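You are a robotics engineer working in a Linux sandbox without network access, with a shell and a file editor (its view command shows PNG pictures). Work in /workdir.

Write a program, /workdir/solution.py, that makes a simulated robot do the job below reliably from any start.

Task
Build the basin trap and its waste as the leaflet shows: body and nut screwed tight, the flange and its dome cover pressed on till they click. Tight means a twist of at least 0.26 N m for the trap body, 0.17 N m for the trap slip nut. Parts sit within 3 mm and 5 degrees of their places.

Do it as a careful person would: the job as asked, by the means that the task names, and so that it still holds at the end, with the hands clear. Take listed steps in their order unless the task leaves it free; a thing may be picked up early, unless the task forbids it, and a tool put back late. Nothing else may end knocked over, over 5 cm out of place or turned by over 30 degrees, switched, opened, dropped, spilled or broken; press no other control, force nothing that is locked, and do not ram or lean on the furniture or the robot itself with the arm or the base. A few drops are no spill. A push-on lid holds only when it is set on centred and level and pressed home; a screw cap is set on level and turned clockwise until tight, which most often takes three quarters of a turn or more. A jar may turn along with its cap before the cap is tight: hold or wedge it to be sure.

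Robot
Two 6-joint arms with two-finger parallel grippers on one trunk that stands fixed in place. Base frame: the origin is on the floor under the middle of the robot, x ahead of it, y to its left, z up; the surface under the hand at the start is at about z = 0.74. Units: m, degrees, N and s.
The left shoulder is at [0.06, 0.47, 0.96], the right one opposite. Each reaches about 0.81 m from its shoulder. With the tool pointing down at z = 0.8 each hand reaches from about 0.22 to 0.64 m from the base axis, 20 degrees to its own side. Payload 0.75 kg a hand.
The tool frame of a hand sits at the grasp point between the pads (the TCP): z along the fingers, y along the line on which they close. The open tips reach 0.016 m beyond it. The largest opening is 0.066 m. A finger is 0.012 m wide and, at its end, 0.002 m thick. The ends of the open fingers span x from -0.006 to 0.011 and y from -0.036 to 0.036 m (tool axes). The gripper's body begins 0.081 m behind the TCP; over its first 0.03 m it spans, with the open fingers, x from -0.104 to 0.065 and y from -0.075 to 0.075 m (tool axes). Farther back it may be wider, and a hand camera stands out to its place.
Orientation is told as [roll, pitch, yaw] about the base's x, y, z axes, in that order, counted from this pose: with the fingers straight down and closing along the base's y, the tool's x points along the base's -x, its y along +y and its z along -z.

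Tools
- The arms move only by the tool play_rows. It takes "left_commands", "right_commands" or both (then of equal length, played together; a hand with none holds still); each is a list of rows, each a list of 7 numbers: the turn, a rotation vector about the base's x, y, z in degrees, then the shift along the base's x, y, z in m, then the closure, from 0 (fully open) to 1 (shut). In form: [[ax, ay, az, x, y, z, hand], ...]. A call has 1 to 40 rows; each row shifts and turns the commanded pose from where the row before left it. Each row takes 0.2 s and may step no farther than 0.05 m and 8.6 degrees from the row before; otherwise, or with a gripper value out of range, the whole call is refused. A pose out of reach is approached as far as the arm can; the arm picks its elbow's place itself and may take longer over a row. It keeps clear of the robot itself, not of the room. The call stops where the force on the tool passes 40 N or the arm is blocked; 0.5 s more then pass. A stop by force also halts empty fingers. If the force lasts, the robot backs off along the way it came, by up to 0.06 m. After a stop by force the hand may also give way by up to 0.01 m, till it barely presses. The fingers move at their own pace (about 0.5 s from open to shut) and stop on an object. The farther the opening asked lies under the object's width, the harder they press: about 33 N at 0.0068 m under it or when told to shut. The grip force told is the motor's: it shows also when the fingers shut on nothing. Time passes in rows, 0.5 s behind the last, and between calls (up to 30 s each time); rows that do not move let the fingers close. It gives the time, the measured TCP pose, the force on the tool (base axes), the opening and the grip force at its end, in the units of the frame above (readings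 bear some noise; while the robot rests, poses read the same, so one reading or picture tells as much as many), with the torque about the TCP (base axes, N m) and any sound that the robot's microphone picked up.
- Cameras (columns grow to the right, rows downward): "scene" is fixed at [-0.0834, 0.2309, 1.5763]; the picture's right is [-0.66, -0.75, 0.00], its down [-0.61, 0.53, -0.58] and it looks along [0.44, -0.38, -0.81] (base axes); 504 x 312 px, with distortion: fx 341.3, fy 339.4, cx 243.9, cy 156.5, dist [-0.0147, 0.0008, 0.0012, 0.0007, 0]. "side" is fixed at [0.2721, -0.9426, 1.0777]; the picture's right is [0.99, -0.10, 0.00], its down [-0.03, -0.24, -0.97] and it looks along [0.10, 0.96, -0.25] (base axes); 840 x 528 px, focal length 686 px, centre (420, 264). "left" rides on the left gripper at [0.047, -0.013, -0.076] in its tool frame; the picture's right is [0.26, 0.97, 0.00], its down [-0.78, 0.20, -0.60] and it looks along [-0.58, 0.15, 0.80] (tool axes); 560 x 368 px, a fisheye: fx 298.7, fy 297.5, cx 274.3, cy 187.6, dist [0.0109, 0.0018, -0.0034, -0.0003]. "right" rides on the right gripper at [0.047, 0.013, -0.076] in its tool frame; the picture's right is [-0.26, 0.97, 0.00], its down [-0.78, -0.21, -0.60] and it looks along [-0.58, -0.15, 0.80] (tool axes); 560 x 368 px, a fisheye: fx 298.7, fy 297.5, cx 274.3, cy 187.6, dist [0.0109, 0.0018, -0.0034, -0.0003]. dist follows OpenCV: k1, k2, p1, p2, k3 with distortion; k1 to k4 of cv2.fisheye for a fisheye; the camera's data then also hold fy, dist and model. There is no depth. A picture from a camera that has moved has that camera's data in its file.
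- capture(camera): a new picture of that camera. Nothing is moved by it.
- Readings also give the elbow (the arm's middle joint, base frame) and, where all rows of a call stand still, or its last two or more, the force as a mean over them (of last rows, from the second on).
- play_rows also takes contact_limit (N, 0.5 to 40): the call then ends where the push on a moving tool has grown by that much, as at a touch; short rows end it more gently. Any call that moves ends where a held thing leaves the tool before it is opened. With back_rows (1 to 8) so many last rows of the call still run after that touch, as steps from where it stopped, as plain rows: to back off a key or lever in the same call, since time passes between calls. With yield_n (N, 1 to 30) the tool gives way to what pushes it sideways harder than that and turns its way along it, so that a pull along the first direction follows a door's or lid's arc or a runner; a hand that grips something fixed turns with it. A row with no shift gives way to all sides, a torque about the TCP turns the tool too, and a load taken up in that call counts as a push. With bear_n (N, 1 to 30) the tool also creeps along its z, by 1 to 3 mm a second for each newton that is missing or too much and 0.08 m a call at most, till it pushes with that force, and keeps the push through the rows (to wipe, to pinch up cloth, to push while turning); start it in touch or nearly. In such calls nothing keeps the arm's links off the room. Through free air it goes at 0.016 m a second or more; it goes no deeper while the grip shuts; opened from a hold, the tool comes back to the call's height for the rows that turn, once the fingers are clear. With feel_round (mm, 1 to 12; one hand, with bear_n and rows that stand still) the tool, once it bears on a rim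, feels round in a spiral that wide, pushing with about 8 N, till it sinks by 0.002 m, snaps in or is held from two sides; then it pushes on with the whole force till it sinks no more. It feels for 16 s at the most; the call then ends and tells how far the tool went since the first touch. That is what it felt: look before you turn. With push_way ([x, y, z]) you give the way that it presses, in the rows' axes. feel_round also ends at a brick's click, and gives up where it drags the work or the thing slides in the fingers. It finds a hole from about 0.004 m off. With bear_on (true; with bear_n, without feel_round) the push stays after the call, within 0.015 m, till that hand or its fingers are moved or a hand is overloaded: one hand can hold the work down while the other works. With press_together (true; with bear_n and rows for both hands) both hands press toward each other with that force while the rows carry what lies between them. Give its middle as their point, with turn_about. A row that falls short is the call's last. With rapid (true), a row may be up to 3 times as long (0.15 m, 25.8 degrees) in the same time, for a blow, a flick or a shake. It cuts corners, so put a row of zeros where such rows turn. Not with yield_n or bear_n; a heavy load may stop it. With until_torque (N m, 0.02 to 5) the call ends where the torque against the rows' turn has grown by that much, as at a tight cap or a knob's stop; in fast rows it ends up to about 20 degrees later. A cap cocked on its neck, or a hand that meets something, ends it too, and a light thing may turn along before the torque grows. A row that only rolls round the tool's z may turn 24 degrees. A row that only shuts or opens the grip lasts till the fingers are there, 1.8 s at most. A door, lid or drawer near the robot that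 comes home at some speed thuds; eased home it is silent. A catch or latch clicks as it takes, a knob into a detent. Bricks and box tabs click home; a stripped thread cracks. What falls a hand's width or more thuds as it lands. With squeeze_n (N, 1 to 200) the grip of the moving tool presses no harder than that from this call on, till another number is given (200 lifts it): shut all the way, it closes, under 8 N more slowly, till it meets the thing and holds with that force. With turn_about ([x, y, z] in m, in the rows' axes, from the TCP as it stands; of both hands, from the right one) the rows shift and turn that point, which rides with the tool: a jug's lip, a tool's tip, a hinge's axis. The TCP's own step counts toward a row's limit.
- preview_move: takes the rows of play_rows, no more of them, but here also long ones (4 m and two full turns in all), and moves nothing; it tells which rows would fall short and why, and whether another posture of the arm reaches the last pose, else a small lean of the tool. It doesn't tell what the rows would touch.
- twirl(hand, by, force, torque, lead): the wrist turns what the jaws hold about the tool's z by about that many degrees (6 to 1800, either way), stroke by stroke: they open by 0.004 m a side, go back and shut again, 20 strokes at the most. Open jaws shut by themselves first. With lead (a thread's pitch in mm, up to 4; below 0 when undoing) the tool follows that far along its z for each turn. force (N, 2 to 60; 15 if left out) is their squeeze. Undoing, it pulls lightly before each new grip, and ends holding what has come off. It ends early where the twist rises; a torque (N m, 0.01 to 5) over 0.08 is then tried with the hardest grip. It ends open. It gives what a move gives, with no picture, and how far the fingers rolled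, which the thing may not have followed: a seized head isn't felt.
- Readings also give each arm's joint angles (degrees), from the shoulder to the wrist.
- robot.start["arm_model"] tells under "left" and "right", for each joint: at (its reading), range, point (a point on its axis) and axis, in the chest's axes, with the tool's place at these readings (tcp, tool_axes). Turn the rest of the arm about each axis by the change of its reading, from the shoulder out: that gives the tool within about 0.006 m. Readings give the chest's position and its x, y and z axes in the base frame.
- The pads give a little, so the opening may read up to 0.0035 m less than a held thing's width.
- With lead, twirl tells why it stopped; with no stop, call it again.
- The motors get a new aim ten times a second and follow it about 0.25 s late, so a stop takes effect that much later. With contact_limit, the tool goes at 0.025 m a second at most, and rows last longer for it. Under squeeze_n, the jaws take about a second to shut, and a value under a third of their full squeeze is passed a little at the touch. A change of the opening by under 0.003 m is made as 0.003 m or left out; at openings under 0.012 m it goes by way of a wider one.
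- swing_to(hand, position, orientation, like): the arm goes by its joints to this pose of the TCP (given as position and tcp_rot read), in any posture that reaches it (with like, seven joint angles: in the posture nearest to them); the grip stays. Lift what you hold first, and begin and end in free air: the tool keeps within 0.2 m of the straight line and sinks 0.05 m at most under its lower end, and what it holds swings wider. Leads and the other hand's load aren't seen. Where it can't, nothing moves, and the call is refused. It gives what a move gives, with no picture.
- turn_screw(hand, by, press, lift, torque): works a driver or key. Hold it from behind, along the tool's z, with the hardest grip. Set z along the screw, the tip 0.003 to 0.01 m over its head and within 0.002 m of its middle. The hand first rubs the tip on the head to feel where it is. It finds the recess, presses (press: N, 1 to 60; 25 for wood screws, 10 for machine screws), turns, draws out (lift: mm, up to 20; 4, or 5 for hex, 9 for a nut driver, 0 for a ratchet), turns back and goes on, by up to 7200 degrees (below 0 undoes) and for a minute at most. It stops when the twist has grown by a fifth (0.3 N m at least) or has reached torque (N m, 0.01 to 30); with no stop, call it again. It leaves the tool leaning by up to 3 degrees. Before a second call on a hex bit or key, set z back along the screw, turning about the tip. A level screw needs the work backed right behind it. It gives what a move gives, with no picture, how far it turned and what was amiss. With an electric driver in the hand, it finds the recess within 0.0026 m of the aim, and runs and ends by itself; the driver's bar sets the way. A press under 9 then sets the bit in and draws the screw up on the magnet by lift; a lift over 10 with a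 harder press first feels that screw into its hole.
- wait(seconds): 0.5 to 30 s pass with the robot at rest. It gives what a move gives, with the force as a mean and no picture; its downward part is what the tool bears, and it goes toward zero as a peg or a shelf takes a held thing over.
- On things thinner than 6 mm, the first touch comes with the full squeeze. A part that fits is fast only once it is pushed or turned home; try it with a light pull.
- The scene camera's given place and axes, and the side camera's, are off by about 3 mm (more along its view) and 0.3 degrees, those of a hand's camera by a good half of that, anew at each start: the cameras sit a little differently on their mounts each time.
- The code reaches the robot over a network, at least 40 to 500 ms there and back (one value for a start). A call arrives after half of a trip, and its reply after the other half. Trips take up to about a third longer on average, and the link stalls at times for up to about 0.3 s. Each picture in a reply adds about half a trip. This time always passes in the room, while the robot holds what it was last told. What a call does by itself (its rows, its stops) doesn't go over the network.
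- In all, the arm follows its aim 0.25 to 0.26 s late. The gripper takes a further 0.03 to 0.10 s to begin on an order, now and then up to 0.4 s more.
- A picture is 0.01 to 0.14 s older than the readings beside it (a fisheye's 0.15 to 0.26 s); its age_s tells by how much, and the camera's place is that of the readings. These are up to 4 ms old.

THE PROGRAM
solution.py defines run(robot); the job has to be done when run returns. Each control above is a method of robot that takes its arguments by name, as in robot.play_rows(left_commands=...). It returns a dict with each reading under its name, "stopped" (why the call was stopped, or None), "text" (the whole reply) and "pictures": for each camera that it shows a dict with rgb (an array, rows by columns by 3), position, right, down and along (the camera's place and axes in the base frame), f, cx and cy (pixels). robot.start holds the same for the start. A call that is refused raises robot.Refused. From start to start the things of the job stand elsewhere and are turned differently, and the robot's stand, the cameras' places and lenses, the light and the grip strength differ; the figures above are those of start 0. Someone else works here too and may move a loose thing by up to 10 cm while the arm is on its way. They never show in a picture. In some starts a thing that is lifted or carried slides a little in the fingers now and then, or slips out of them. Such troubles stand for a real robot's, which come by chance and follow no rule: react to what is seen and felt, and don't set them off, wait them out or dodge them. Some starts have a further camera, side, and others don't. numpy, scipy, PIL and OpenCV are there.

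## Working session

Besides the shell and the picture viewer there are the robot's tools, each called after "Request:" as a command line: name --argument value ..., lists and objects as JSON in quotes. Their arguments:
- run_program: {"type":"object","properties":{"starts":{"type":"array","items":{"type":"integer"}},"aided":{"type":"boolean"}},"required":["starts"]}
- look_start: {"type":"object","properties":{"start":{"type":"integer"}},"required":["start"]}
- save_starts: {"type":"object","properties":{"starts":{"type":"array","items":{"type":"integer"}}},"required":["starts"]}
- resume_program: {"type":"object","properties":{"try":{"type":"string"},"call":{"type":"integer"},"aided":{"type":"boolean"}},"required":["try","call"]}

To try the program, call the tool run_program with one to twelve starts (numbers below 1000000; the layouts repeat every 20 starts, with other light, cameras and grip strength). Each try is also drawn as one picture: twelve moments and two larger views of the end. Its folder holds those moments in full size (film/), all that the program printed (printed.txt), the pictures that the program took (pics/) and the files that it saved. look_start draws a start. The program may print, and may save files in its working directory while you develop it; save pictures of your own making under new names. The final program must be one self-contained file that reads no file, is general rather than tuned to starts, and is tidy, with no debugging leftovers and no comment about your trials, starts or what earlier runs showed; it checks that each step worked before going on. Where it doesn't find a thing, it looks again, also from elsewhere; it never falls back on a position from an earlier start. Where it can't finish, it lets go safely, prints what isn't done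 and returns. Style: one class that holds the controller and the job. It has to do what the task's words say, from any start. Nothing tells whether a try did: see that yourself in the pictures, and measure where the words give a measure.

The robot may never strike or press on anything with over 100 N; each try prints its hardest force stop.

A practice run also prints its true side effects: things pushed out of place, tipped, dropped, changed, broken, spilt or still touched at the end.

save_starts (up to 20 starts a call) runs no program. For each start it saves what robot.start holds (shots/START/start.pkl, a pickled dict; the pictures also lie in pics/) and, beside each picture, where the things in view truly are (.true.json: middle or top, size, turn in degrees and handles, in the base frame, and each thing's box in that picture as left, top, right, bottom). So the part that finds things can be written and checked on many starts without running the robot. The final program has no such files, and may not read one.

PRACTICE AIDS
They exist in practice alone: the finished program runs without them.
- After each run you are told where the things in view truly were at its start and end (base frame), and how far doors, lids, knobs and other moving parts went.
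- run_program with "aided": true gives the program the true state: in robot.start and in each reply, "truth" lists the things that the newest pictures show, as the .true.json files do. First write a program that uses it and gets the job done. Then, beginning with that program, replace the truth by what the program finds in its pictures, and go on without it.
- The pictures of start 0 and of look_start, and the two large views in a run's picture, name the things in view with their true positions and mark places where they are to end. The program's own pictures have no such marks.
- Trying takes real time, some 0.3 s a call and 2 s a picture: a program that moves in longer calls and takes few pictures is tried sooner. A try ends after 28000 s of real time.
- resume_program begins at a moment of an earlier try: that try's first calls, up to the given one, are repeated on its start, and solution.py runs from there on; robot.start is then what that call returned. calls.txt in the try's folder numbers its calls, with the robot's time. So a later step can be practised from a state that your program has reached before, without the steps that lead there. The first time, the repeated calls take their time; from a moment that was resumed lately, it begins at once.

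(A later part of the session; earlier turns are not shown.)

View /workdir/v/sides0.png

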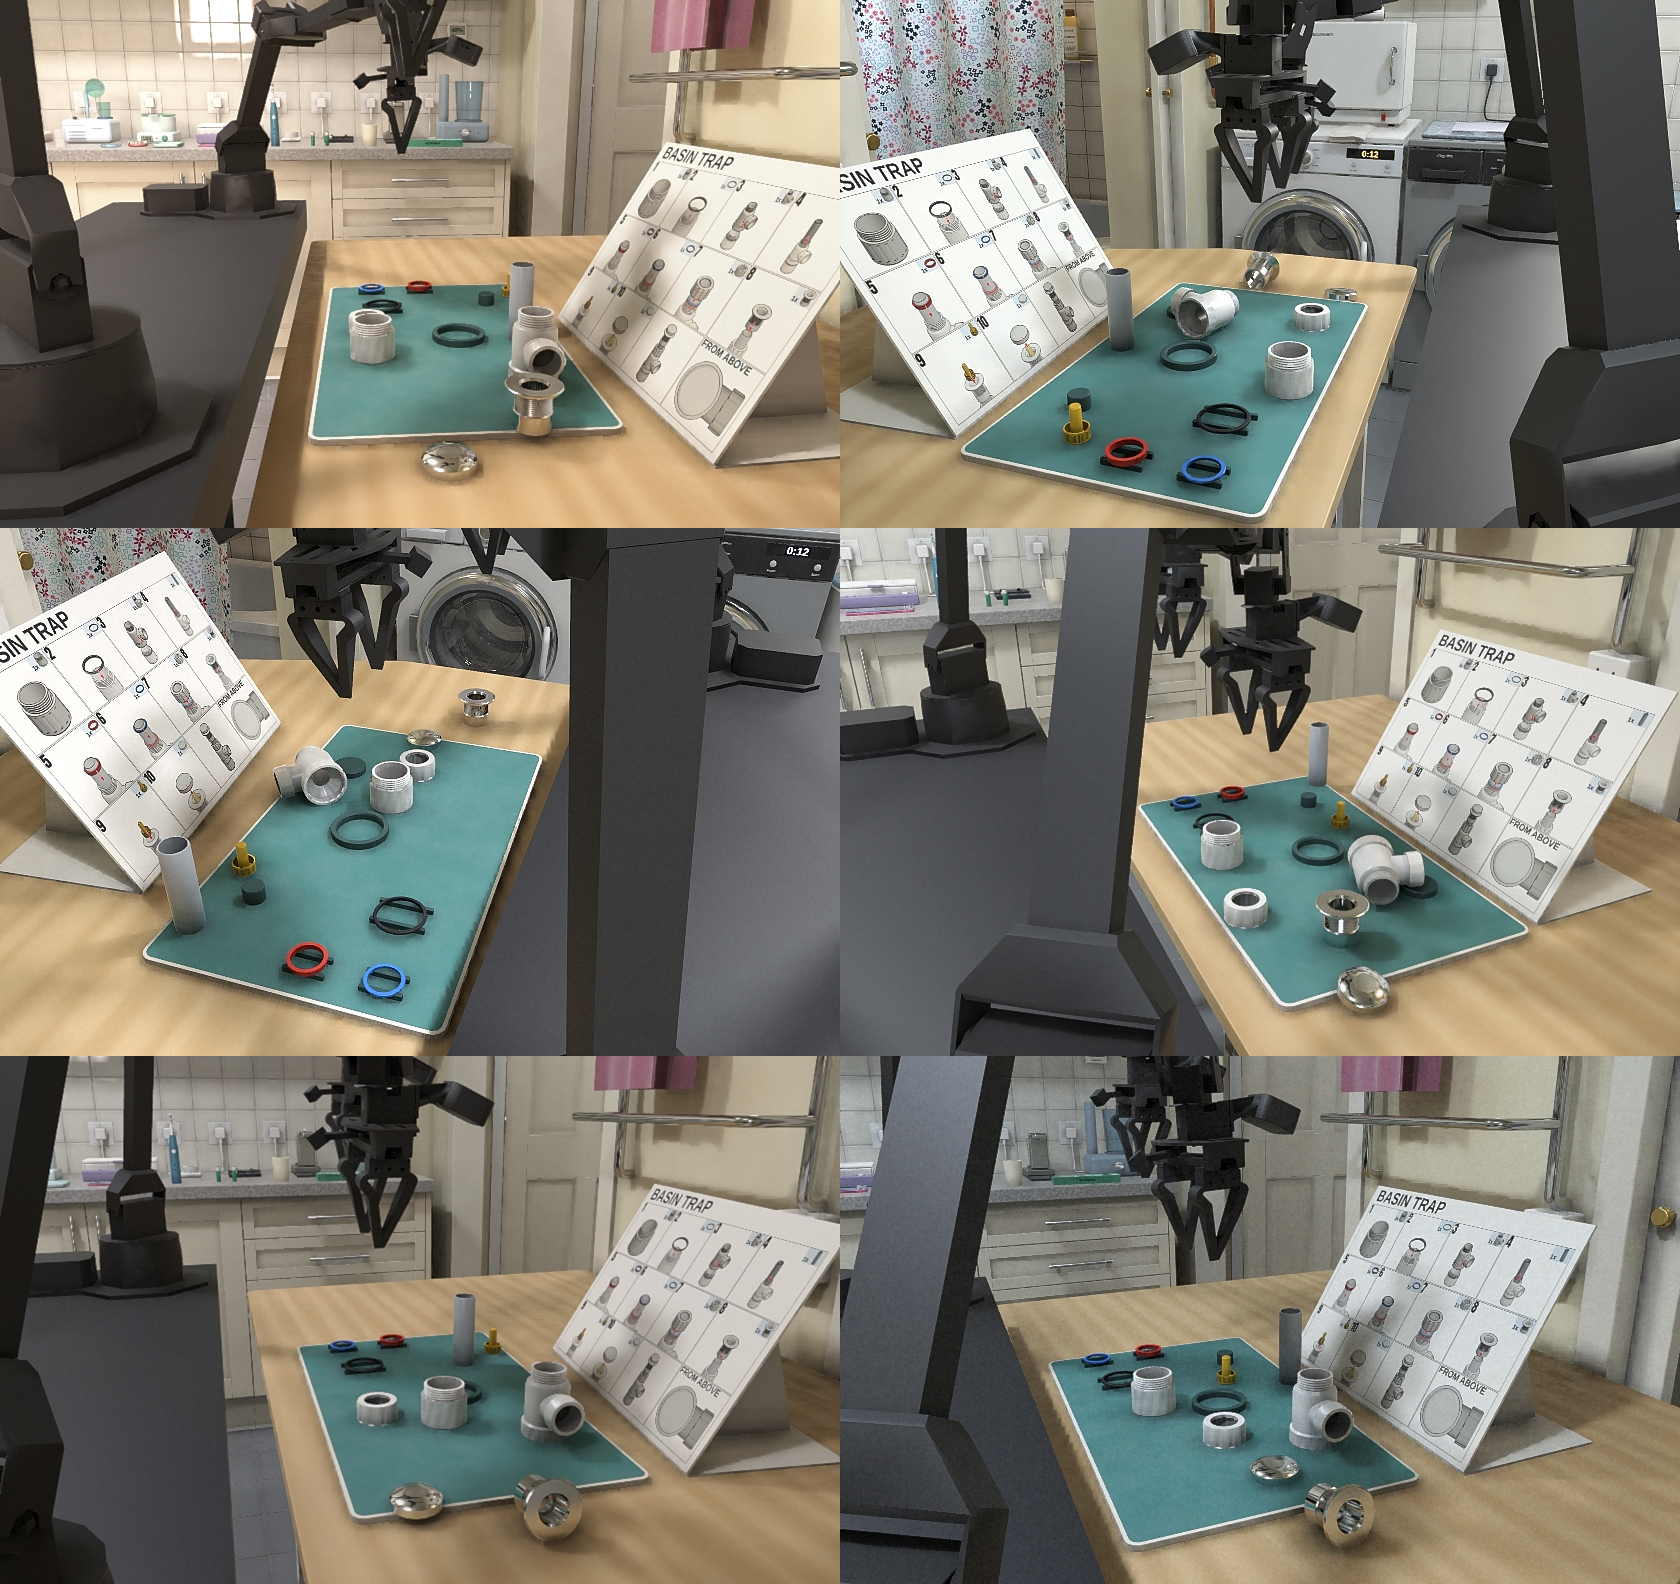

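Request:
look_start --start 1

```text
time: 0.0
left_position: [0.336, 0.1139, 1.0067]
left_tcp_rot: [0.6, 0.4, -0.1]
left_ft_force: [-0.2, 0.4, 0.9]
left_torque: [0.01, -0.02, -0.03]
left_finger_gap: 0.066
left_grasp_force: 0.1
left_joint angles: [52.3, 18.9, 0.0, 74.6, -0.1, 87.3, 52.1]
left_elbow: [0.154, 0.349, 1.2251]
right_position: [0.3894, -0.1522, 0.9728]
right_tcp_rot: [-0.6, 0.5, 0.0]
right_ft_force: [-0.6, -1.5, 0.2]
right_torque: [0.02, 0.0, 0.01]
right_finger_gap: 0.066
right_grasp_force: 0.0
right_joint angles: [44.0, 21.2, 0.0, 77.5, 0.0, 82.1, 43.9]
right_elbow: [0.178, -0.356, 1.2179]
chest position: [-0.0001, -0.0, 0.96]
chest axes: [[1.0, -0.0004, 0.0], [0.0004, 1.0, 0.0], [0.0, 0.0, 1.0]]
pictures: runs/002_start1/pics/000_scene.png, runs/002_start1/pics/000_right.png, runs/002_start1/pics/000_left.png, runs/002_start1/pics/000_side.png
```

```bash
cd /workdir; python3 - <<'E'
import pickle,cv2,numpy as np,json
ims=[]
def warp(s,pts):
    d=pickle.load(open(f'shots/{s}/start.pkl','rb'))
    im=d['pictures']['side']['rgb'][...,::-1]
    H=cv2.getPerspectiveTransform(np.float32(pts),np.float32([[0,0],[1400,0],[1400,1000],[0,1000]]))
    return cv2.warpPerspective(im,H,(1400,1000),flags=cv2.INTER_CUBIC)
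cv2.imwrite('v/leaf3.png',warp(3,[[598,101],[840,160],[698,393],[510,266]]))
E
ls pics
```

```text
(no output)
```

View /workdir/v/leaf3.png

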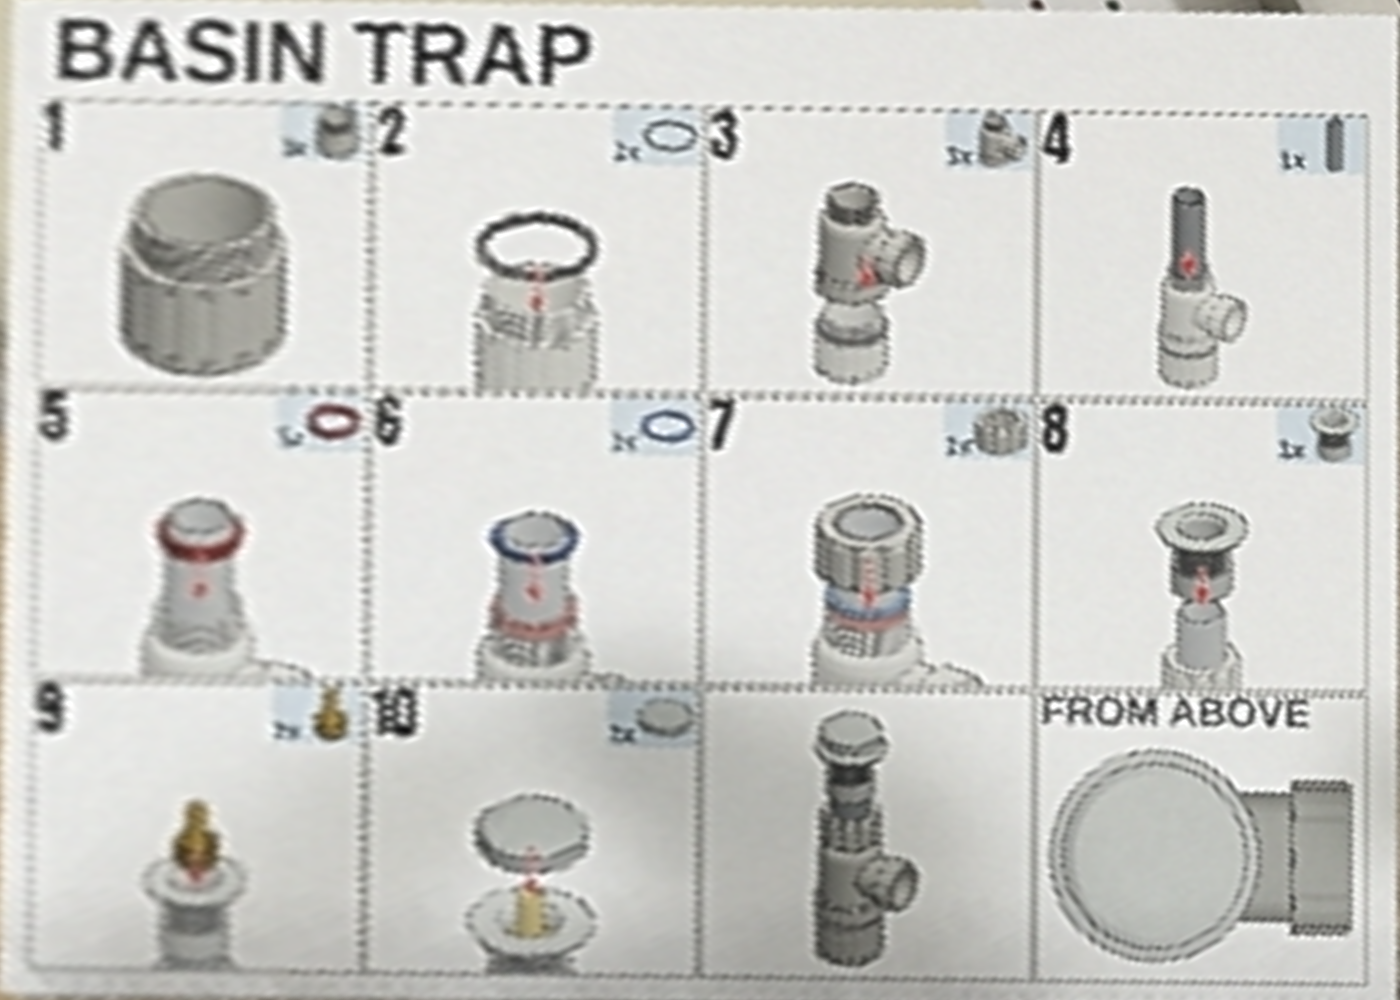

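View /workdir/runs/002_start1/pics/000_side.png

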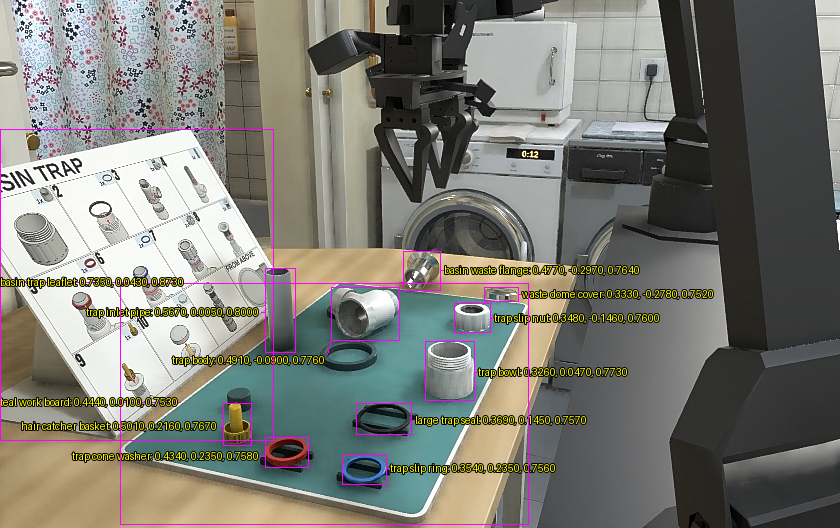

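```bash
cd /workdir; python3 - <<'E'
import pickle,cv2,numpy as np,json
for k,ss in enumerate([(0,1,2),(8,9,15)]):
    rows=[]
    for s in ss:
        d=pickle.load(open(f'shots/{s}/start.pkl','rb'))
        rows.append(np.hstack([cv2.resize(d['pictures'][c]['rgb'][...,::-1],None,fx=1.5,fy=1.5,interpolation=cv2.INTER_CUBIC) for c in ('left','right')]))
    cv2.imwrite(f'v/hands{k}.png',np.vstack(rows))
E
```

```text
(no output)
```

View /workdir/v/hands1.png

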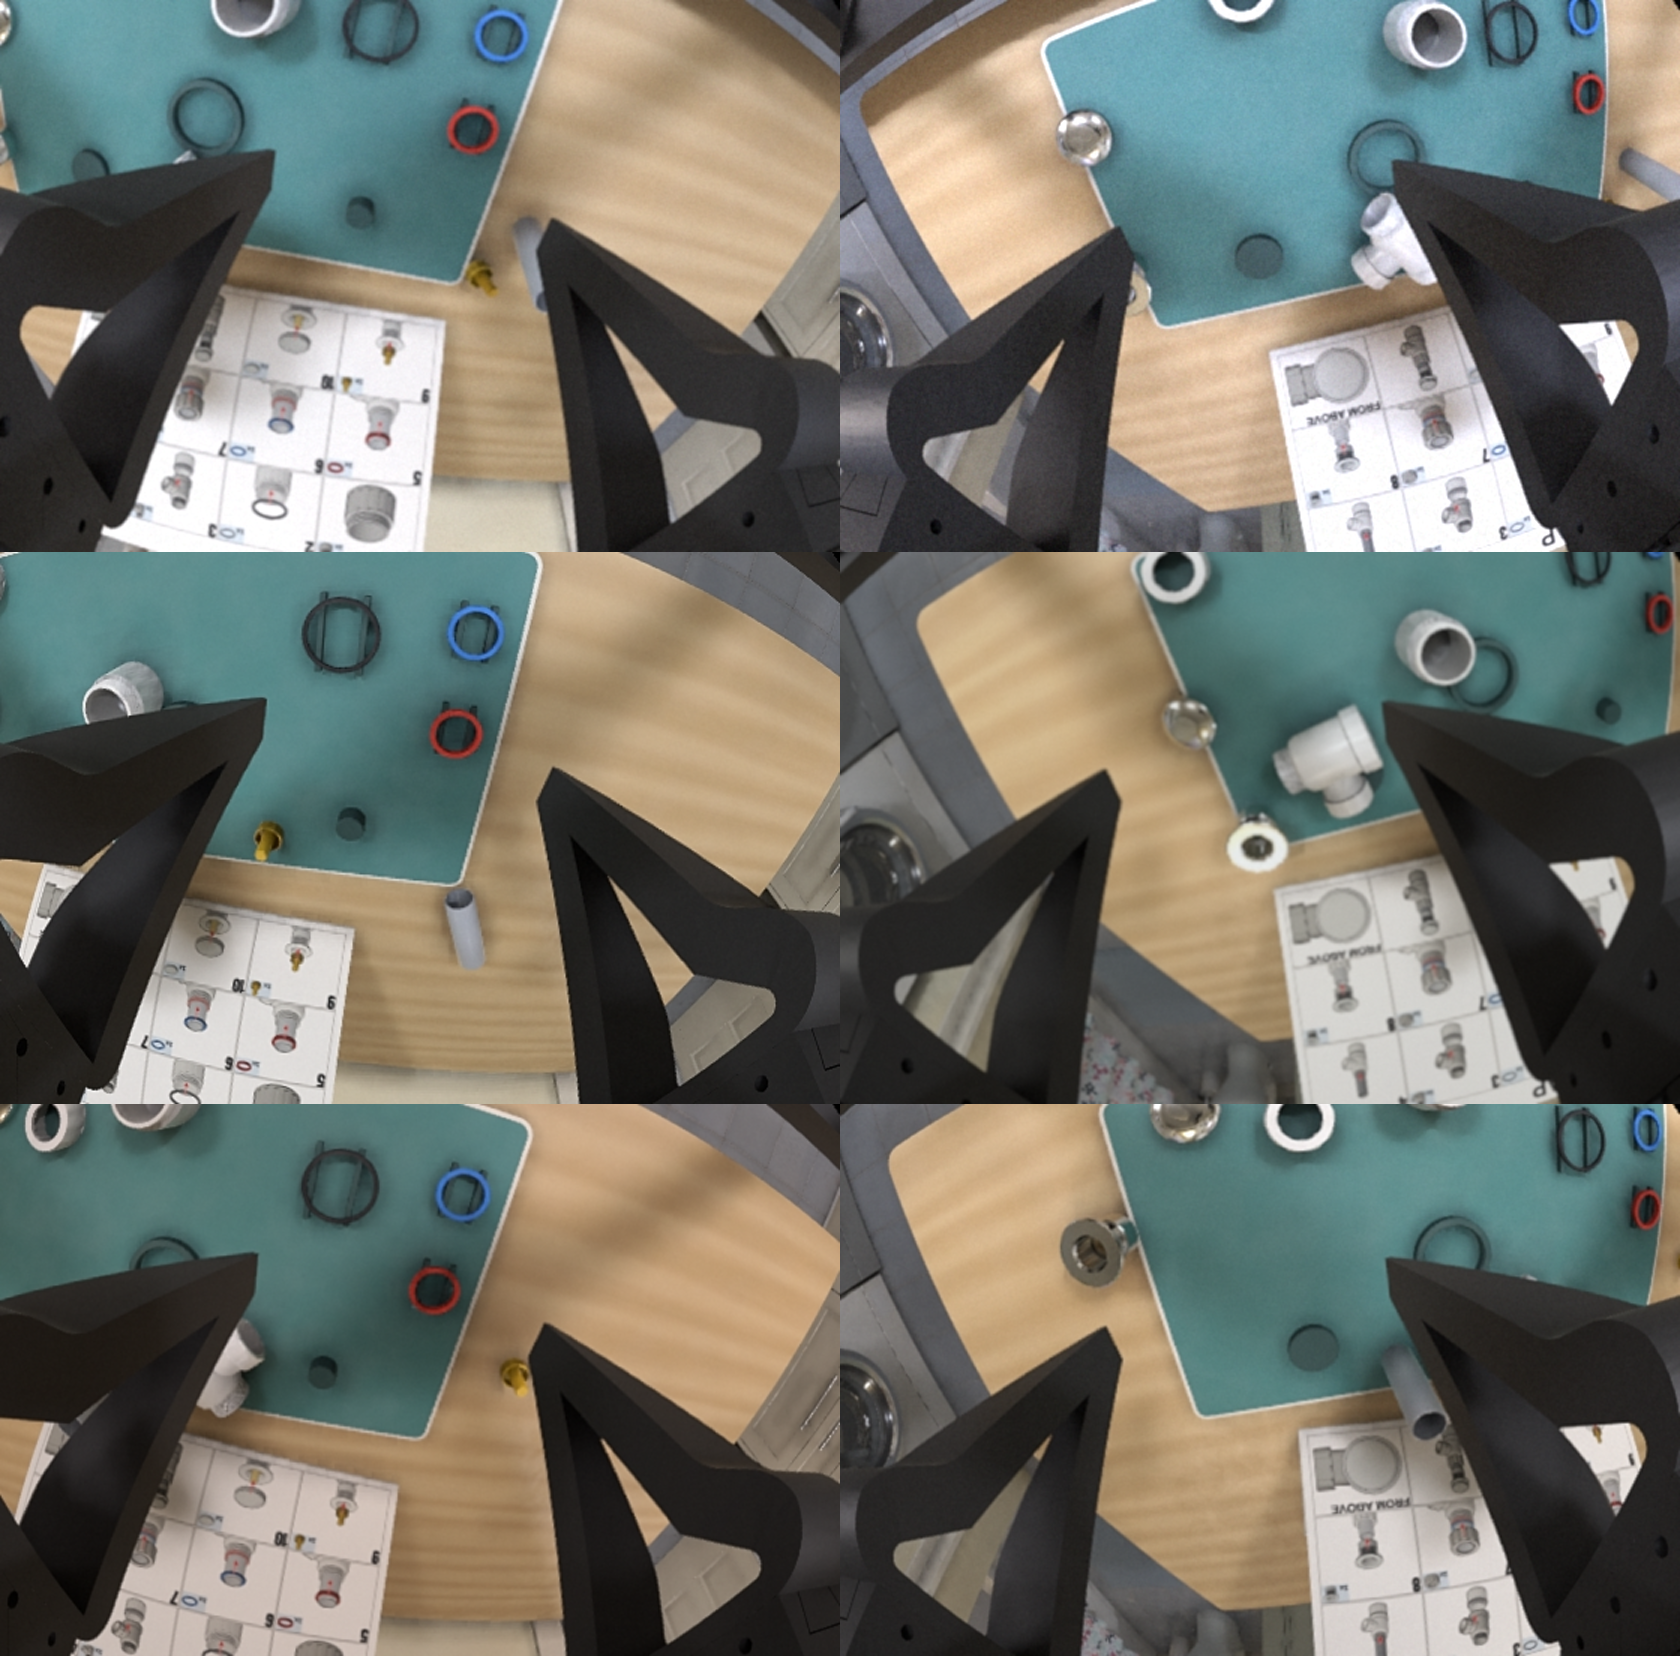

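```bash
cd /workdir; cat > solution.py <<'E'
import time, numpy as np
def run(robot):
    print([m for m in dir(robot) if not m.startswith('_')])
    print(robot.start.keys())
    print(robot.start.get('truth'))
    t=time.time()
    r=robot.play_rows(left_commands=[[0,0,0,0,0,-0.02,0]]*3)
    print('dt',time.time()-t, r.keys(), list(r['pictures']))
    print(r['text'])
    print(r.get('truth'))
    t=time.time()
    r=robot.capture(camera='left')
    print('dt',time.time()-t, r.keys(), list(r['pictures']))
    print(r['text'])
    print(r.get('truth'))
    t=time.time()
    r=robot.preview_move(left_commands=[[0,0,0,0.1,0,-0.02,0],[0,-90,0,0.,0,0,0],[0,0,90,0.,0,0,0],[0,0,0,0.5,0,0,0]])
    print('dt',time.time()-t, r)
    t=time.time()
    r=robot.wait(seconds=0.5)
    print('dt',time.time()-t, r)
    t=time.time()
    r=robot.swing_to(hand='right',position=[0.35,-0.25,0.95],orientation=[0,-60,30])
    print('dt',time.time()-t, r)
    r=robot.capture(camera='side')
    r=robot.play_rows(right_commands=[[0,0,0,0,0,0,0.5]]*3)
    print(r['text'])
    r=robot.play_rows(right_commands=[[0,0,0,0,0,0,1]]*3)
    print(r['text'])
    r=robot.capture(camera='right')
E
```

```text
(no output)
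```

Request:
run_program --starts '[0]' --aided true

```text
start 0: the program ran to its end; ended at 10 s after 9 calls; force stops 0; side effects: none; picture: runs/003_start0/film.png
truly, at the start (base frame, m): trap bowl middle [0.298, -0.126, 0.773], turned -74.0 degrees; large trap seal middle [0.319, 0.054, 0.757], turned -91.0 degrees; trap inlet pipe middle [0.5, -0.082, 0.8], turned 155.0 degrees; trap cone washer middle [0.386, 0.153, 0.758], turned -91.0 degrees; trap slip ring middle [0.306, 0.155, 0.756], turned -91.0 degrees; hair catcher basket middle [0.533, 0.115, 0.767], turned -171.0 degrees; trap body middle [0.484, -0.222, 0.789], turned -91.0 degrees; trap slip nut middle [0.294, -0.03, 0.76], turned -161.0 degrees; basin waste flange middle [0.452, -0.327, 0.771], turned -118.0 degrees; waste dome cover middle [0.359, -0.381, 0.747], turned -157.0 degrees; teal work board middle [0.392, -0.072, 0.753], turned -91.0 degrees; basin trap leaflet middle [0.686, -0.196, 0.873], turned -87.0 degrees
truly, at the end (base frame, m): trap bowl middle [0.298, -0.126, 0.773], turned -74.0 degrees; large trap seal middle [0.319, 0.054, 0.757], turned -91.0 degrees; trap inlet pipe middle [0.5, -0.082, 0.8], turned 155.0 degrees; trap cone washer middle [0.386, 0.153, 0.758], turned -91.0 degrees; trap slip ring middle [0.306, 0.155, 0.756], turned -91.0 degrees; hair catcher basket middle [0.533, 0.115, 0.767], turned -171.0 degrees; trap body middle [0.484, -0.222, 0.789], turned -91.0 degrees; trap slip nut middle [0.294, -0.03, 0.76], turned -161.0 degrees; basin waste flange middle [0.452, -0.327, 0.771], turned -118.0 degrees; waste dome cover middle [0.359, -0.381, 0.747], turned -157.0 degrees; teal work board middle [0.392, -0.072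, 0.753], turned -91.0 degrees; basin trap leaflet middle [0.686, -0.196, 0.873], turned -87.0 degrees
4, -0.222, 0.789], 'size': [0.084, 0.058, 0.082], 'yaw': -91.0, 'tilt': 0, 'foot_top_z': [0.748, 0.83]}, {'name': 'trap slip nut', 'centre': [0.294, -0.03, 0.76], 'size': [0.051, 0.051, 0.024], 'yaw': -161.0, 'tilt': 0, 'foot_top_z': [0.748, 0.772]}, {'name': 'basin waste flange', 'centre': [0.452, -0.327, 0.771], 'size': [0.059, 0.059, 0.046], 'yaw': -118.0, 'tilt': 0, 'foot_top_z': [0.748, 0.794]}, {'name': 'waste dome cover', 'centre': [0.359, -0.381, 0.747], 'size': [0.052, 0.052, 0.015], 'yaw': -157.0, 'tilt': 0, 'foot_top_z': [0.74, 0.755]}, {'name': 'teal work board', 'centre': [0.392, -0.072, 0.753], 'size': [0.53, 0.32, 0.026], 'yaw': -91.0, 'tilt': 0, 'foot_top_z': [0.74, 0.766]}, {'name': 'basin trap leaflet', 'centre': [0.686, -0.196, 0.873], 'size': [0.42, 0.193, 0.265], 'yaw': -87.0, 'tilt': 0, 'foot_top_z': [0.74, 1.005]}], 'pictures': {}}
time: 7.9
left_position: [0.3517, 0.0361, 0.9394]
left_tcp_rot: [1.4, 0.9, 0.0]
left_ft_force: [2.7, -4.3, 0.2]
left_mean force: [3.02, -4.71, 0.53]
left_torque: [0.1, 0.03, 0.02]
left_finger_gap: 0.0661
left_grasp_force: 0.1
left_joint angles: [56.1, 37.4, 0.0, 57.1, 0.0, 87.2, 56.0]
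left_elbow: [0.1881, 0.28, 1.162]
right_position: [0.3494, -0.2503, 0.9404]
right_tcp_rot: [-0.8, -58.3, 30.6]
right_ft_force: [3.3, 2.1, -1.2]
right_mean force: [3.04, 2.72, -1.23]
right_torque: [0.0, 0.07, 0.03]
right_finger_gap: 0.0329
right_grasp_force: 0.1
right_joint angles: [43.7, -12.6, 0.0, 149.9, 39.8, -18.9, -31.3]
right_elbow: [0.0551, -0.475, 1.266]
right joints allow a turn about the tool's z of: [200.0, -140.0]
chest position: [-0.0, -0.0, 0.9601]
chest axes: [[1.0, 0.0, 0.0], [0.0, 1.0, 0.0], [0.0, 0.0, 1.0]]
time: 9.8
left_position: [0.3517, 0.0362, 0.9395]
left_tcp_rot: [1.4, 0.9, 0.0]
left_ft_force: [3.1, -4.6, 0.7]
left_mean force: [2.7, -4.21, 0.46]
left_torque: [0.1, 0.01, 0.01]
left_finger_gap: 0.0661
left_grasp_force: 0.1
left_joint angles: [56.1, 37.3, 0.0, 57.1, 0.0, 87.2, 56.0]
left_elbow: [0.1881, 0.28, 1.162]
right_position: [0.349, -0.2497, 0.9416]
right_tcp_rot: [-0.3, -58.6, 30.3]
right_ft_force: [2.8, 3.6, -1.3]
right_mean force: [2.81, 3.36, -1.82]
right_torque: [-0.01, -0.01, 0.0]
right_finger_gap: 0.0
right_grasp_force: 25.7
right_joint angles: [43.7, -12.8, 0.0, 150.0, 38.6, -19.0, -30.0]
right_elbow: [0.0541, -0.476, 1.2658]
right joints allow a turn about the tool's z of: [200.0, -140.0]
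chest position: [-0.0, -0.0, 0.9601]
chest axes: [[1.0, 0.0, 0.0], [0.0, 1.0, 0.0], [0.0, 0.0, 1.0]]
```

```bash
cd /workdir; ls -R runs/003_start0; cat runs/003_start0/calls.txt; cut -c1-900 runs/003_start0/printed.txt | head -90
```

```text
runs/003_start0:
calls.txt
film
film.png
pics
printed.txt
solution.py

runs/003_start0/film:
00_0s.png
01_0s.png
02_0s.png
03_6s.png
04_6s.png
05_6s.png
06_6s.png
07_6s.png
08_6s.png
09_10s.png
10_10s.png
11_10s.png

runs/003_start0/pics:
000_left.json
000_left.png
000_right.json
000_right.png
000_scene.json
000_scene.png
000_side.json
000_side.png
002_left.json
002_left.png
007_side.json
007_side.png
010_right.json
010_right.png
1 1.2 s play_rows
2 1.4 s capture
3 1.7 s preview_move
4 2.9 s wait
5 6.1 s swing_to
6 6.3 s capture
7 7.9 s play_rows
8 9.8 s play_rows
9 10.0 s capture
['Refused', 'start']
dict_keys(['stopped', 'text', 'time', 'left_position', 'left_tcp_rot', 'left_ft_force', 'left_torque', 'left_finger_gap', 'left_grasp_force', 'left_joint angles', 'left_elbow', 'right_position', 'right_tcp_rot', 'right_ft_force', 'right_torque', 'right_finger_gap', 'right_grasp_force', 'right_joint angles', 'right_elbow', 'chest position', 'chest axes', 'truth', 'pictures', 'arm_model'])
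[{'name': 'trap bowl', 'centre': [0.298, -0.126, 0.773], 'size': [0.056, 0.056, 0.05], 'yaw': -74.0, 'tilt': 0, 'foot_top_z': [0.748, 0.798]}, {'name': 'large trap seal', 'centre': [0.319, 0.054, 0.757], 'size': [0.057, 0.057, 0.004], 'yaw': -91.0, 'tilt': 0, 'foot_top_z': [0.755, 0.759]}, {'name': 'trap inlet pipe', 'centre': [0.5, -0.082, 0.8], 'size': [0.032, 0.032, 0.105], 'yaw': 155.0, 'tilt': 0, 'foot_top_z': [0.748, 0.853]}, {'name': 'trap cone washer', 'centre': [0.386, 0.153, 0.758], 'size': [0.041, 0.041, 0.007], 'yaw': -91.0, 'tilt': 0, 'foot_top_z': [0.755, 0.762]}, {'name': 'trap slip ring', 'centre': [0.306, 0.155, 0.756], 'size': [0.041, 0.041, 0.003], 'yaw': -91.0, 'tilt': 0, 'foot_top_z': [0.755, 0.758]}, {'name': 'hair catcher basket', 'centre': [0.533, 0.115, 0.767], 'size': [0.026, 0.026, 0.038], 'yaw': -171.0, 'tilt': 0, 'foot_top_z': [0.748, 0.786]}, {'name': 'trap 
dt 0.7040519714355469 dict_keys(['stopped', 'text', 'time', 'left_position', 'left_tcp_rot', 'left_ft_force', 'left_torque', 'left_finger_gap', 'left_grasp_force', 'left_joint angles', 'left_elbow', 'right_position', 'right_tcp_rot', 'right_ft_force', 'right_torque', 'right_finger_gap', 'right_grasp_force', 'right_joint angles', 'right_elbow', "left joints allow a turn about the tool's z of", 'chest position', 'chest axes', 'truth', 'pictures']) []
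time: 1.2
left_position: [0.352, 0.0355, 0.9404]
left_tcp_rot: [1.3, 0.9, -0.1]
left_ft_force: [4.9, -6.6, 0.8]
left_torque: [0.14, 0.04, 0.0]
left_finger_gap: 0.0661
left_grasp_force: 0.1
left_joint angles: [56.1, 37.5, 0.0, 56.6, 0.0, 87.5, 56.0]
left_elbow: [0.188, 0.279, 1.1621]
right_position: [0.3346, -0.2506, 1.1037]
right_tcp_rot: [-0.2, 0.4, -0.1]
right_ft_force: [-1.1, 0.3, -0.1]
right_torque: [0.01, -0.04, -0.01]
right_finger_gap: 0.0661
right_grasp_force: 0.0
right_joint angles: [38.6, -0.7, 0.0, 82.5, 0.1, 98.7, 38.6]
right_elbow: [0.104, -0.4351, 1.261]
left joints allow a turn about the tool's z of: [230.0, -120.0]
chest position: [-0.0, -0.0, 0.9601]
chest axes: [[1.0, 0.0, 0.0], [0.0, 1.0, 0.0], [0.0, 0.0, 1.0]]
[{'name': 'trap bowl', 'centre': [0.298, -0.126, 0.773], 'size': [0.056, 0.056, 0.05], 'yaw': -74.0, 'tilt': 0, 'foot_top_z': [0.748, 0.798]}, {'name': 'large trap seal', 'centre': [0.319, 0.054, 0.757], 'size': [0.057, 0.057, 0.004], 'yaw': -91.0, 'tilt': 0, 'foot_top_z': [0.755, 0.759]}, {'name': 'trap inlet pipe', 'centre': [0.5, -0.082, 0.8], 'size': [0.032, 0.032, 0.105], 'yaw': 155.0, 'tilt': 0, 'foot_top_z': [0.748, 0.853]}, {'name': 'trap cone washer', 'centre': [0.386, 0.153, 0.758], 'size': [0.041, 0.041, 0.007], 'yaw': -91.0, 'tilt': 0, 'foot_top_z': [0.755, 0.762]}, {'name': 'trap slip ring', 'centre': [0.306, 0.155, 0.756], 'size': [0.041, 0.041, 0.003], 'yaw': -91.0, 'tilt': 0, 'foot_top_z': [0.755, 0.758]}, {'name': 'hair catcher basket', 'centre': [0.533, 0.115, 0.767], 'size': [0.026, 0.026, 0.038], 'yaw': -171.0, 'tilt': 0, 'foot_top_z': [0.748, 0.786]}, {'name': 'trap 
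dt 0.8196930885314941 dict_keys(['stopped', 'text', 'taken', 'truth', 'pictures']) ['left']
taken
[{'name': 'trap bowl', 'centre': [0.298, -0.126, 0.773], 'size': [0.056, 0.056, 0.05], 'yaw': -74.0, 'tilt': 0, 'foot_top_z': [0.748, 0.798]}, {'name': 'large trap seal', 'centre': [0.319, 0.054, 0.757], 'size': [0.057, 0.057, 0.004], 'yaw': -91.0, 'tilt': 0, 'foot_top_z': [0.755, 0.759]}, {'name': 'trap inlet pipe', 'centre': [0.5, -0.082, 0.8], 'size': [0.032, 0.032, 0.105], 'yaw': 155.0, 'tilt': 0, 'foot_top_z': [0.748, 0.853]}, {'name': 'trap cone washer', 'centre': [0.386, 0.153, 0.758], 'size': [0.041, 0.041, 0.007], 'yaw': -91.0, 'tilt': 0, 'foot_top_z': [0.755, 0.762]}, {'name': 'trap slip ring', 'centre': [0.306, 0.155, 0.756], 'size': [0.041, 0.041, 0.003], 'yaw': -91.0, 'tilt': 0, 'foot_top_z': [0.755, 0.758]}, {'name': 'hair catcher basket', 'centre': [0.533, 0.115, 0.767], 'size': [0.026, 0.026, 0.038], 'yaw': -171.0, 'tilt': 0, 'foot_top_z': [0.748, 0.786]}, {'name': 'trap 
dt 0.23681044578552246 {'stopped': None, 'text': 'left hand would fall short: row 1, 3, 4 (row 1: the arm is stretched; short by 0.007 m and 0.0 degrees; no clear posture reaches the last pose from here)', 'left hand would fall short': 'row 1, 3, 4 (row 1: the arm is stretched; short by 0.007 m and 0.0 degrees; no clear posture reaches the last pose from here)', 'truth': [{'name': 'trap bowl', 'centre': [0.298, -0.126, 0.773], 'size': [0.056, 0.056, 0.05], 'yaw': -74.0, 'tilt': 0, 'foot_top_z': [0.748, 0.798]}, {'name': 'large trap seal', 'centre': [0.319, 0.054, 0.757], 'size': [0.057, 0.057, 0.004], 'yaw': -91.0, 'tilt': 0, 'foot_top_z': [0.755, 0.759]}, {'name': 'trap inlet pipe', 'centre': [0.5, -0.082, 0.8], 'size': [0.032, 0.032, 0.105], 'yaw': 155.0, 'tilt': 0, 'foot_top_z': [0.748, 0.853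]}, {'name': 'trap cone washer', 'centre': [0.386, 0.153, 0.758], 'size': [0.041, 0.041, 0.007
dt 0.6017985343933105 {'stopped': None, 'text': 'time: 2.9\nleft_position: [0.3519, 0.0357, 0.9394]\nleft_tcp_rot: [1.4, 0.9, -0.1]\nleft_ft_force: [3.9, -5.0, 1.9]\nleft_mean force: [4.04, -6.44, 1.48]\nleft_torque: [0.13, 0.08, 0.03]\nleft_finger_gap: 0.0661\nleft_grasp_force: 0.1\nleft_joint angles: [56.1, 37.5, 0.0, 56.9, 0.0, 87.3, 56.0]\nleft_elbow: [0.188, 0.279, 1.1621]\nright_position: [0.3346, -0.2506, 1.1037]\nright_tcp_rot: [-0.2, 0.4, -0.1]\nright_ft_force: [0.6, -0.2, -0.2]\nright_mean force: [-0.12, 0.24, -0.12]\nright_torque: [0.01, -0.05, -0.02]\nright_finger_gap: 0.0661\nright_grasp_force: 0.0\nright_joint angles: [38.6, -0.7, 0.0, 82.5, 0.1, 98.7, 38.6]\nright_elbow: [0.104, -0.4351, 1.261]\nchest position: [-0.0, -0.0, 0.9601]\nchest axes: [[1.0, 0.0, 0.0], [0.0, 1.0, 0.0], [0.0, 0.0, 1.0]]', 'time': 2.9, 'left_position': [0.3519, 0.0357, 0.9394], 'left_tcp_rot': [1.4
dt 1.7442717552185059 {'stopped': None, 'text': 'time: 6.1\nleft_position: [0.3518, 0.036, 0.9394]\nleft_tcp_rot: [1.4, 0.9, 0.0]\nleft_ft_force: [3.8, -4.5, 0.1]\nleft_torque: [0.1, 0.06, -0.01]\nleft_finger_gap: 0.0661\nleft_grasp_force: 0.2\nleft_joint angles: [56.1, 37.4, 0.0, 57.0, 0.0, 87.3, 56.0]\nleft_elbow: [0.188, 0.279, 1.1621]\nright_position: [0.3501, -0.2497, 0.941]\nright_tcp_rot: [-0.3, -58.4, 30.1]\nright_ft_force: [4.0, 3.4, -0.9]\nright_torque: [-0.03, 0.11, 0.08]\nright_finger_gap: 0.0661\nright_grasp_force: 0.0\nright_joint angles: [43.7, -12.5, 0.0, 149.7, 39.4, -18.8, -30.7]\nright_elbow: [0.0551, -0.475, 1.266]\nchest position: [-0.0, -0.0, 0.9601]\nchest axes: [[1.0, 0.0, 0.0], [0.0, 1.0, 0.0], [0.0, 0.0, 1.0]]', 'time': 6.1, 'left_position': [0.3518, 0.036, 0.9394], 'left_tcp_rot':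 [1.4, 0.9, 0.0], 'left_ft_force': [3.8, -4.5, 0.1], 'left_torque': [0.1, 0.06, -0
time: 7.9
left_position: [0.3517, 0.0361, 0.9394]
left_tcp_rot: [1.4, 0.9, 0.0]
left_ft_force: [2.7, -4.3, 0.2]
left_mean force: [3.02, -4.71, 0.53]
left_torque: [0.1, 0.03, 0.02]
left_finger_gap: 0.0661
left_grasp_force: 0.1
left_joint angles: [56.1, 37.4, 0.0, 57.1, 0.0, 87.2, 56.0]
left_elbow: [0.1881, 0.28, 1.162]
right_position: [0.3494, -0.2503, 0.9404]
right_tcp_rot: [-0.8, -58.3, 30.6]
right_ft_force: [3.3, 2.1, -1.2]
right_mean force: [3.04, 2.72, -1.23]
right_torque: [0.0, 0.07, 0.03]
right_finger_gap: 0.0329
right_grasp_force: 0.1
right_joint angles: [43.7, -12.6, 0.0, 149.9, 39.8, -18.9, -31.3]
right_elbow: [0.0551, -0.475, 1.266]
right joints allow a turn about the tool's z of: [200.0, -140.0]
chest position: [-0.0, -0.0, 0.9601]
chest axes: [[1.0, 0.0, 0.0], [0.0, 1.0, 0.0], [0.0, 0.0, 1.0]]
time: 9.8
left_position: [0.3517, 0.0362, 0.9395]
left_tcp_rot: [1.4, 0.9, 0.0]
left_ft_force: [3.1, -4.6, 0.7]
left_mean force: [2.7, -4.21, 0.46]
left_torque: [0.1, 0.01, 0.01]
left_finger_gap: 0.0661
left_grasp_force: 0.1
left_joint angles: [56.1, 37.3, 0.0, 57.1, 0.0, 87.2, 56.0]
left_elbow: [0.1881, 0.28, 1.162]
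right_position: [0.349, -0.2497, 0.9416]
right_tcp_rot: [-0.3, -58.6, 30.3]
right_ft_force: [2.8, 3.6, -1.3]
right_mean force: [2.81, 3.36, -1.82]
right_torque: [-0.01, -0.01, 0.0]
right_finger_gap: 0.0
right_grasp_force: 25.7
right_joint angles: [43.7, -12.8, 0.0, 150.0, 38.6, -19.0, -30.0]
right_elbow: [0.0541, -0.476, 1.2658]
right joints allow a turn about the tool's z of: [200.0, -140.0]
chest position: [-0.0, -0.0, 0.9601]
chest axes: [[1.0, 0.0, 0.0], [0.0, 1.0, 0.0], [0.0, 0.0, 1.0]]
```

View /workdir/runs/003_start0/film.png

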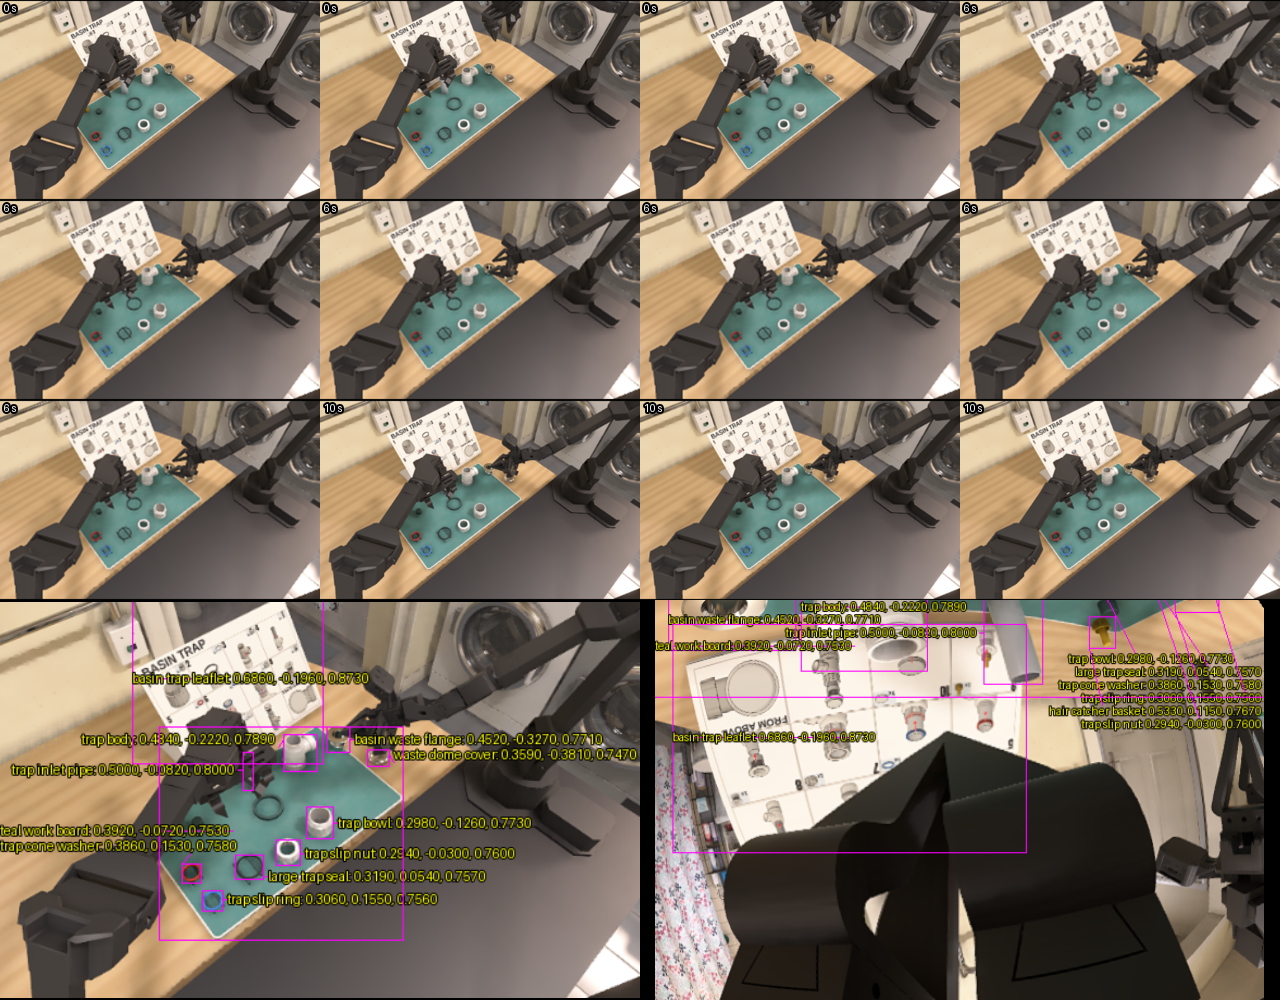

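```bash
mkdir -p /workdir/dev; cd /workdir; cat > dev/base0.py <<'E'
import time, pickle, numpy as np
from scipy.spatial.transform import Rotation as Rot
DOWN=np.diag([-1.,1.,-1.])
def rotv(v): return Rot.from_rotvec(np.radians(v)).as_matrix()
def logv(R): return np.degrees(Rot.from_matrix(R).as_rotvec())
def rpy2R(r): return Rot.from_euler('xyz',r,degrees=True).as_matrix()@DOWN
def R2rpy(R): return Rot.from_matrix(R@DOWN).as_euler('xyz',degrees=True)
SH={'left':np.array([0.06,0.47,0.96]),'right':np.array([0.06,-0.47,0.96])}
def tool(az,lean,roll=0):
    return rotv([0,0,az])@rotv([0,-lean,0])@rotv([0,0,roll])@DOWN
class B:
    def __init__(s,robot):
        s.r=robot; s.last=robot.start; s.log=[]; s.grip={'left':0,'right':0}
    def pose(s,h): return np.array(s.last[h+'_position']),rpy2R(s.last[h+'_tcp_rot'])
    def rec(s,kind,arg,r):
        s.log.append((kind,arg,{k:v for k,v in r.items() if k not in('text',)}))
    def rows(s,h,rows,**kw):
        rows=[[float(x) for x in r] for r in rows]
        s.last=s.r.play_rows(**{h+'_commands':rows},**kw); s.rec('rows',(h,rows,kw),s.last); return s.last
    def step(s,h,dp=(0,0,0),dr=(0,0,0),n=None,hold=0,**kw):
        dp=np.array(dp,float);dr=np.array(dr,float)
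        n=n or int(max(1,np.ceil(np.linalg.norm(dp)/0.03),np.ceil(np.linalg.norm(dr)/8)))
        return s.rows(h,[[*dr/n,*dp/n,s.grip[h]]]*n+[[0]*6+[s.grip[h]]]*hold,**kw)
    def go(s,h,p,R,it=1,**kw):
        for i in range(it):
            p0,R0=s.pose(h); s.step(h,np.array(p)-p0,logv(R@R0.T),**kw)
        return s.last
    def cap(s,c):
        r=s.r.capture(camera=c); s.log.append(('cap',c,{'pic':r['pictures'][c],'truth':r.get('truth'),'state':{k:v for k,v in s.last.items() if k not in('text','pictures','truth')}})); return r
    def save(s,name='log.pkl'): pickle.dump(s.log,open(name,'wb'))
E
cat dev/base0.py > solution.py; cat >> solution.py <<'E'
def run(robot):
    b=B(robot)
    b.go('left',[0.3,0.3,1.0],tool(0,0))
    h='right'
    b.go(h,[0.33,-0.1,0.92],tool(50,0))
    for ax in range(3):
        e=np.eye(3)[ax]
        for d in [1]*10+[-1]*20+[1]*10:
            b.step(h,e*d*0.001)
    for ax in range(3):
        e=np.eye(3)[ax]
        for d in [1]*6+[-1]*12+[1]*6:
            b.step(h,dr=e*d*0.5)
    for i in range(6):
        b.last=robot.wait(seconds=1); b.rec('wait',1,b.last)
    b.save()
E
```

```text
(no output)
```

Request:
run_program --starts '[0]'

```text
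start 0: the program ran to its end; ended at 189 s after 200 calls; force stops 0; side effects: none; picture: runs/004_start0/film.png
truly, at the start (base frame, m): trap bowl middle [0.298, -0.126, 0.773], turned -74.0 degrees; large trap seal middle [0.319, 0.054, 0.757], turned -91.0 degrees; trap inlet pipe middle [0.5, -0.082, 0.8], turned 155.0 degrees; trap cone washer middle [0.386, 0.153, 0.758], turned -91.0 degrees; trap slip ring middle [0.306, 0.155, 0.756], turned -91.0 degrees; hair catcher basket middle [0.533, 0.115, 0.767], turned -171.0 degrees; trap body middle [0.484, -0.222, 0.789], turned -91.0 degrees; trap slip nut middle [0.294, -0.03, 0.76], turned -161.0 degrees; basin waste flange middle [0.452, -0.327, 0.771], turned -118.0 degrees; waste dome cover middle [0.359, -0.381, 0.747], turned -157.0 degrees; teal work board middle [0.392, -0.072, 0.753], turned -91.0 degrees; basin trap leaflet middle [0.686, -0.196, 0.873], turned -87.0 degrees
truly, at the end (base frame, m): trap bowl middle [0.298, -0.126, 0.773], turned -74.0 degrees; large trap seal middle [0.319, 0.054, 0.757], turned -91.0 degrees; trap inlet pipe middle [0.5, -0.082, 0.8], turned 155.0 degrees; trap cone washer middle [0.386, 0.153, 0.758], turned -91.0 degrees; trap slip ring middle [0.306, 0.155, 0.756], turned -91.0 degrees; hair catcher basket middle [0.533, 0.115, 0.767], turned -171.0 degrees; trap body middle [0.484, -0.222, 0.789], turned -91.0 degrees; trap slip nut middle [0.294, -0.03, 0.76], turned -161.0 degrees; basin waste flange middle [0.452, -0.327, 0.771], turned -118.0 degrees; waste dome cover middle [0.359, -0.381, 0.747], turned -157.0 degrees; teal work board middle [0.392, -0.072, 0.753], turned -91.0 degrees; basin trap leaflet middle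 [0.686, -0.196, 0.873], turned -87.0 degrees
```

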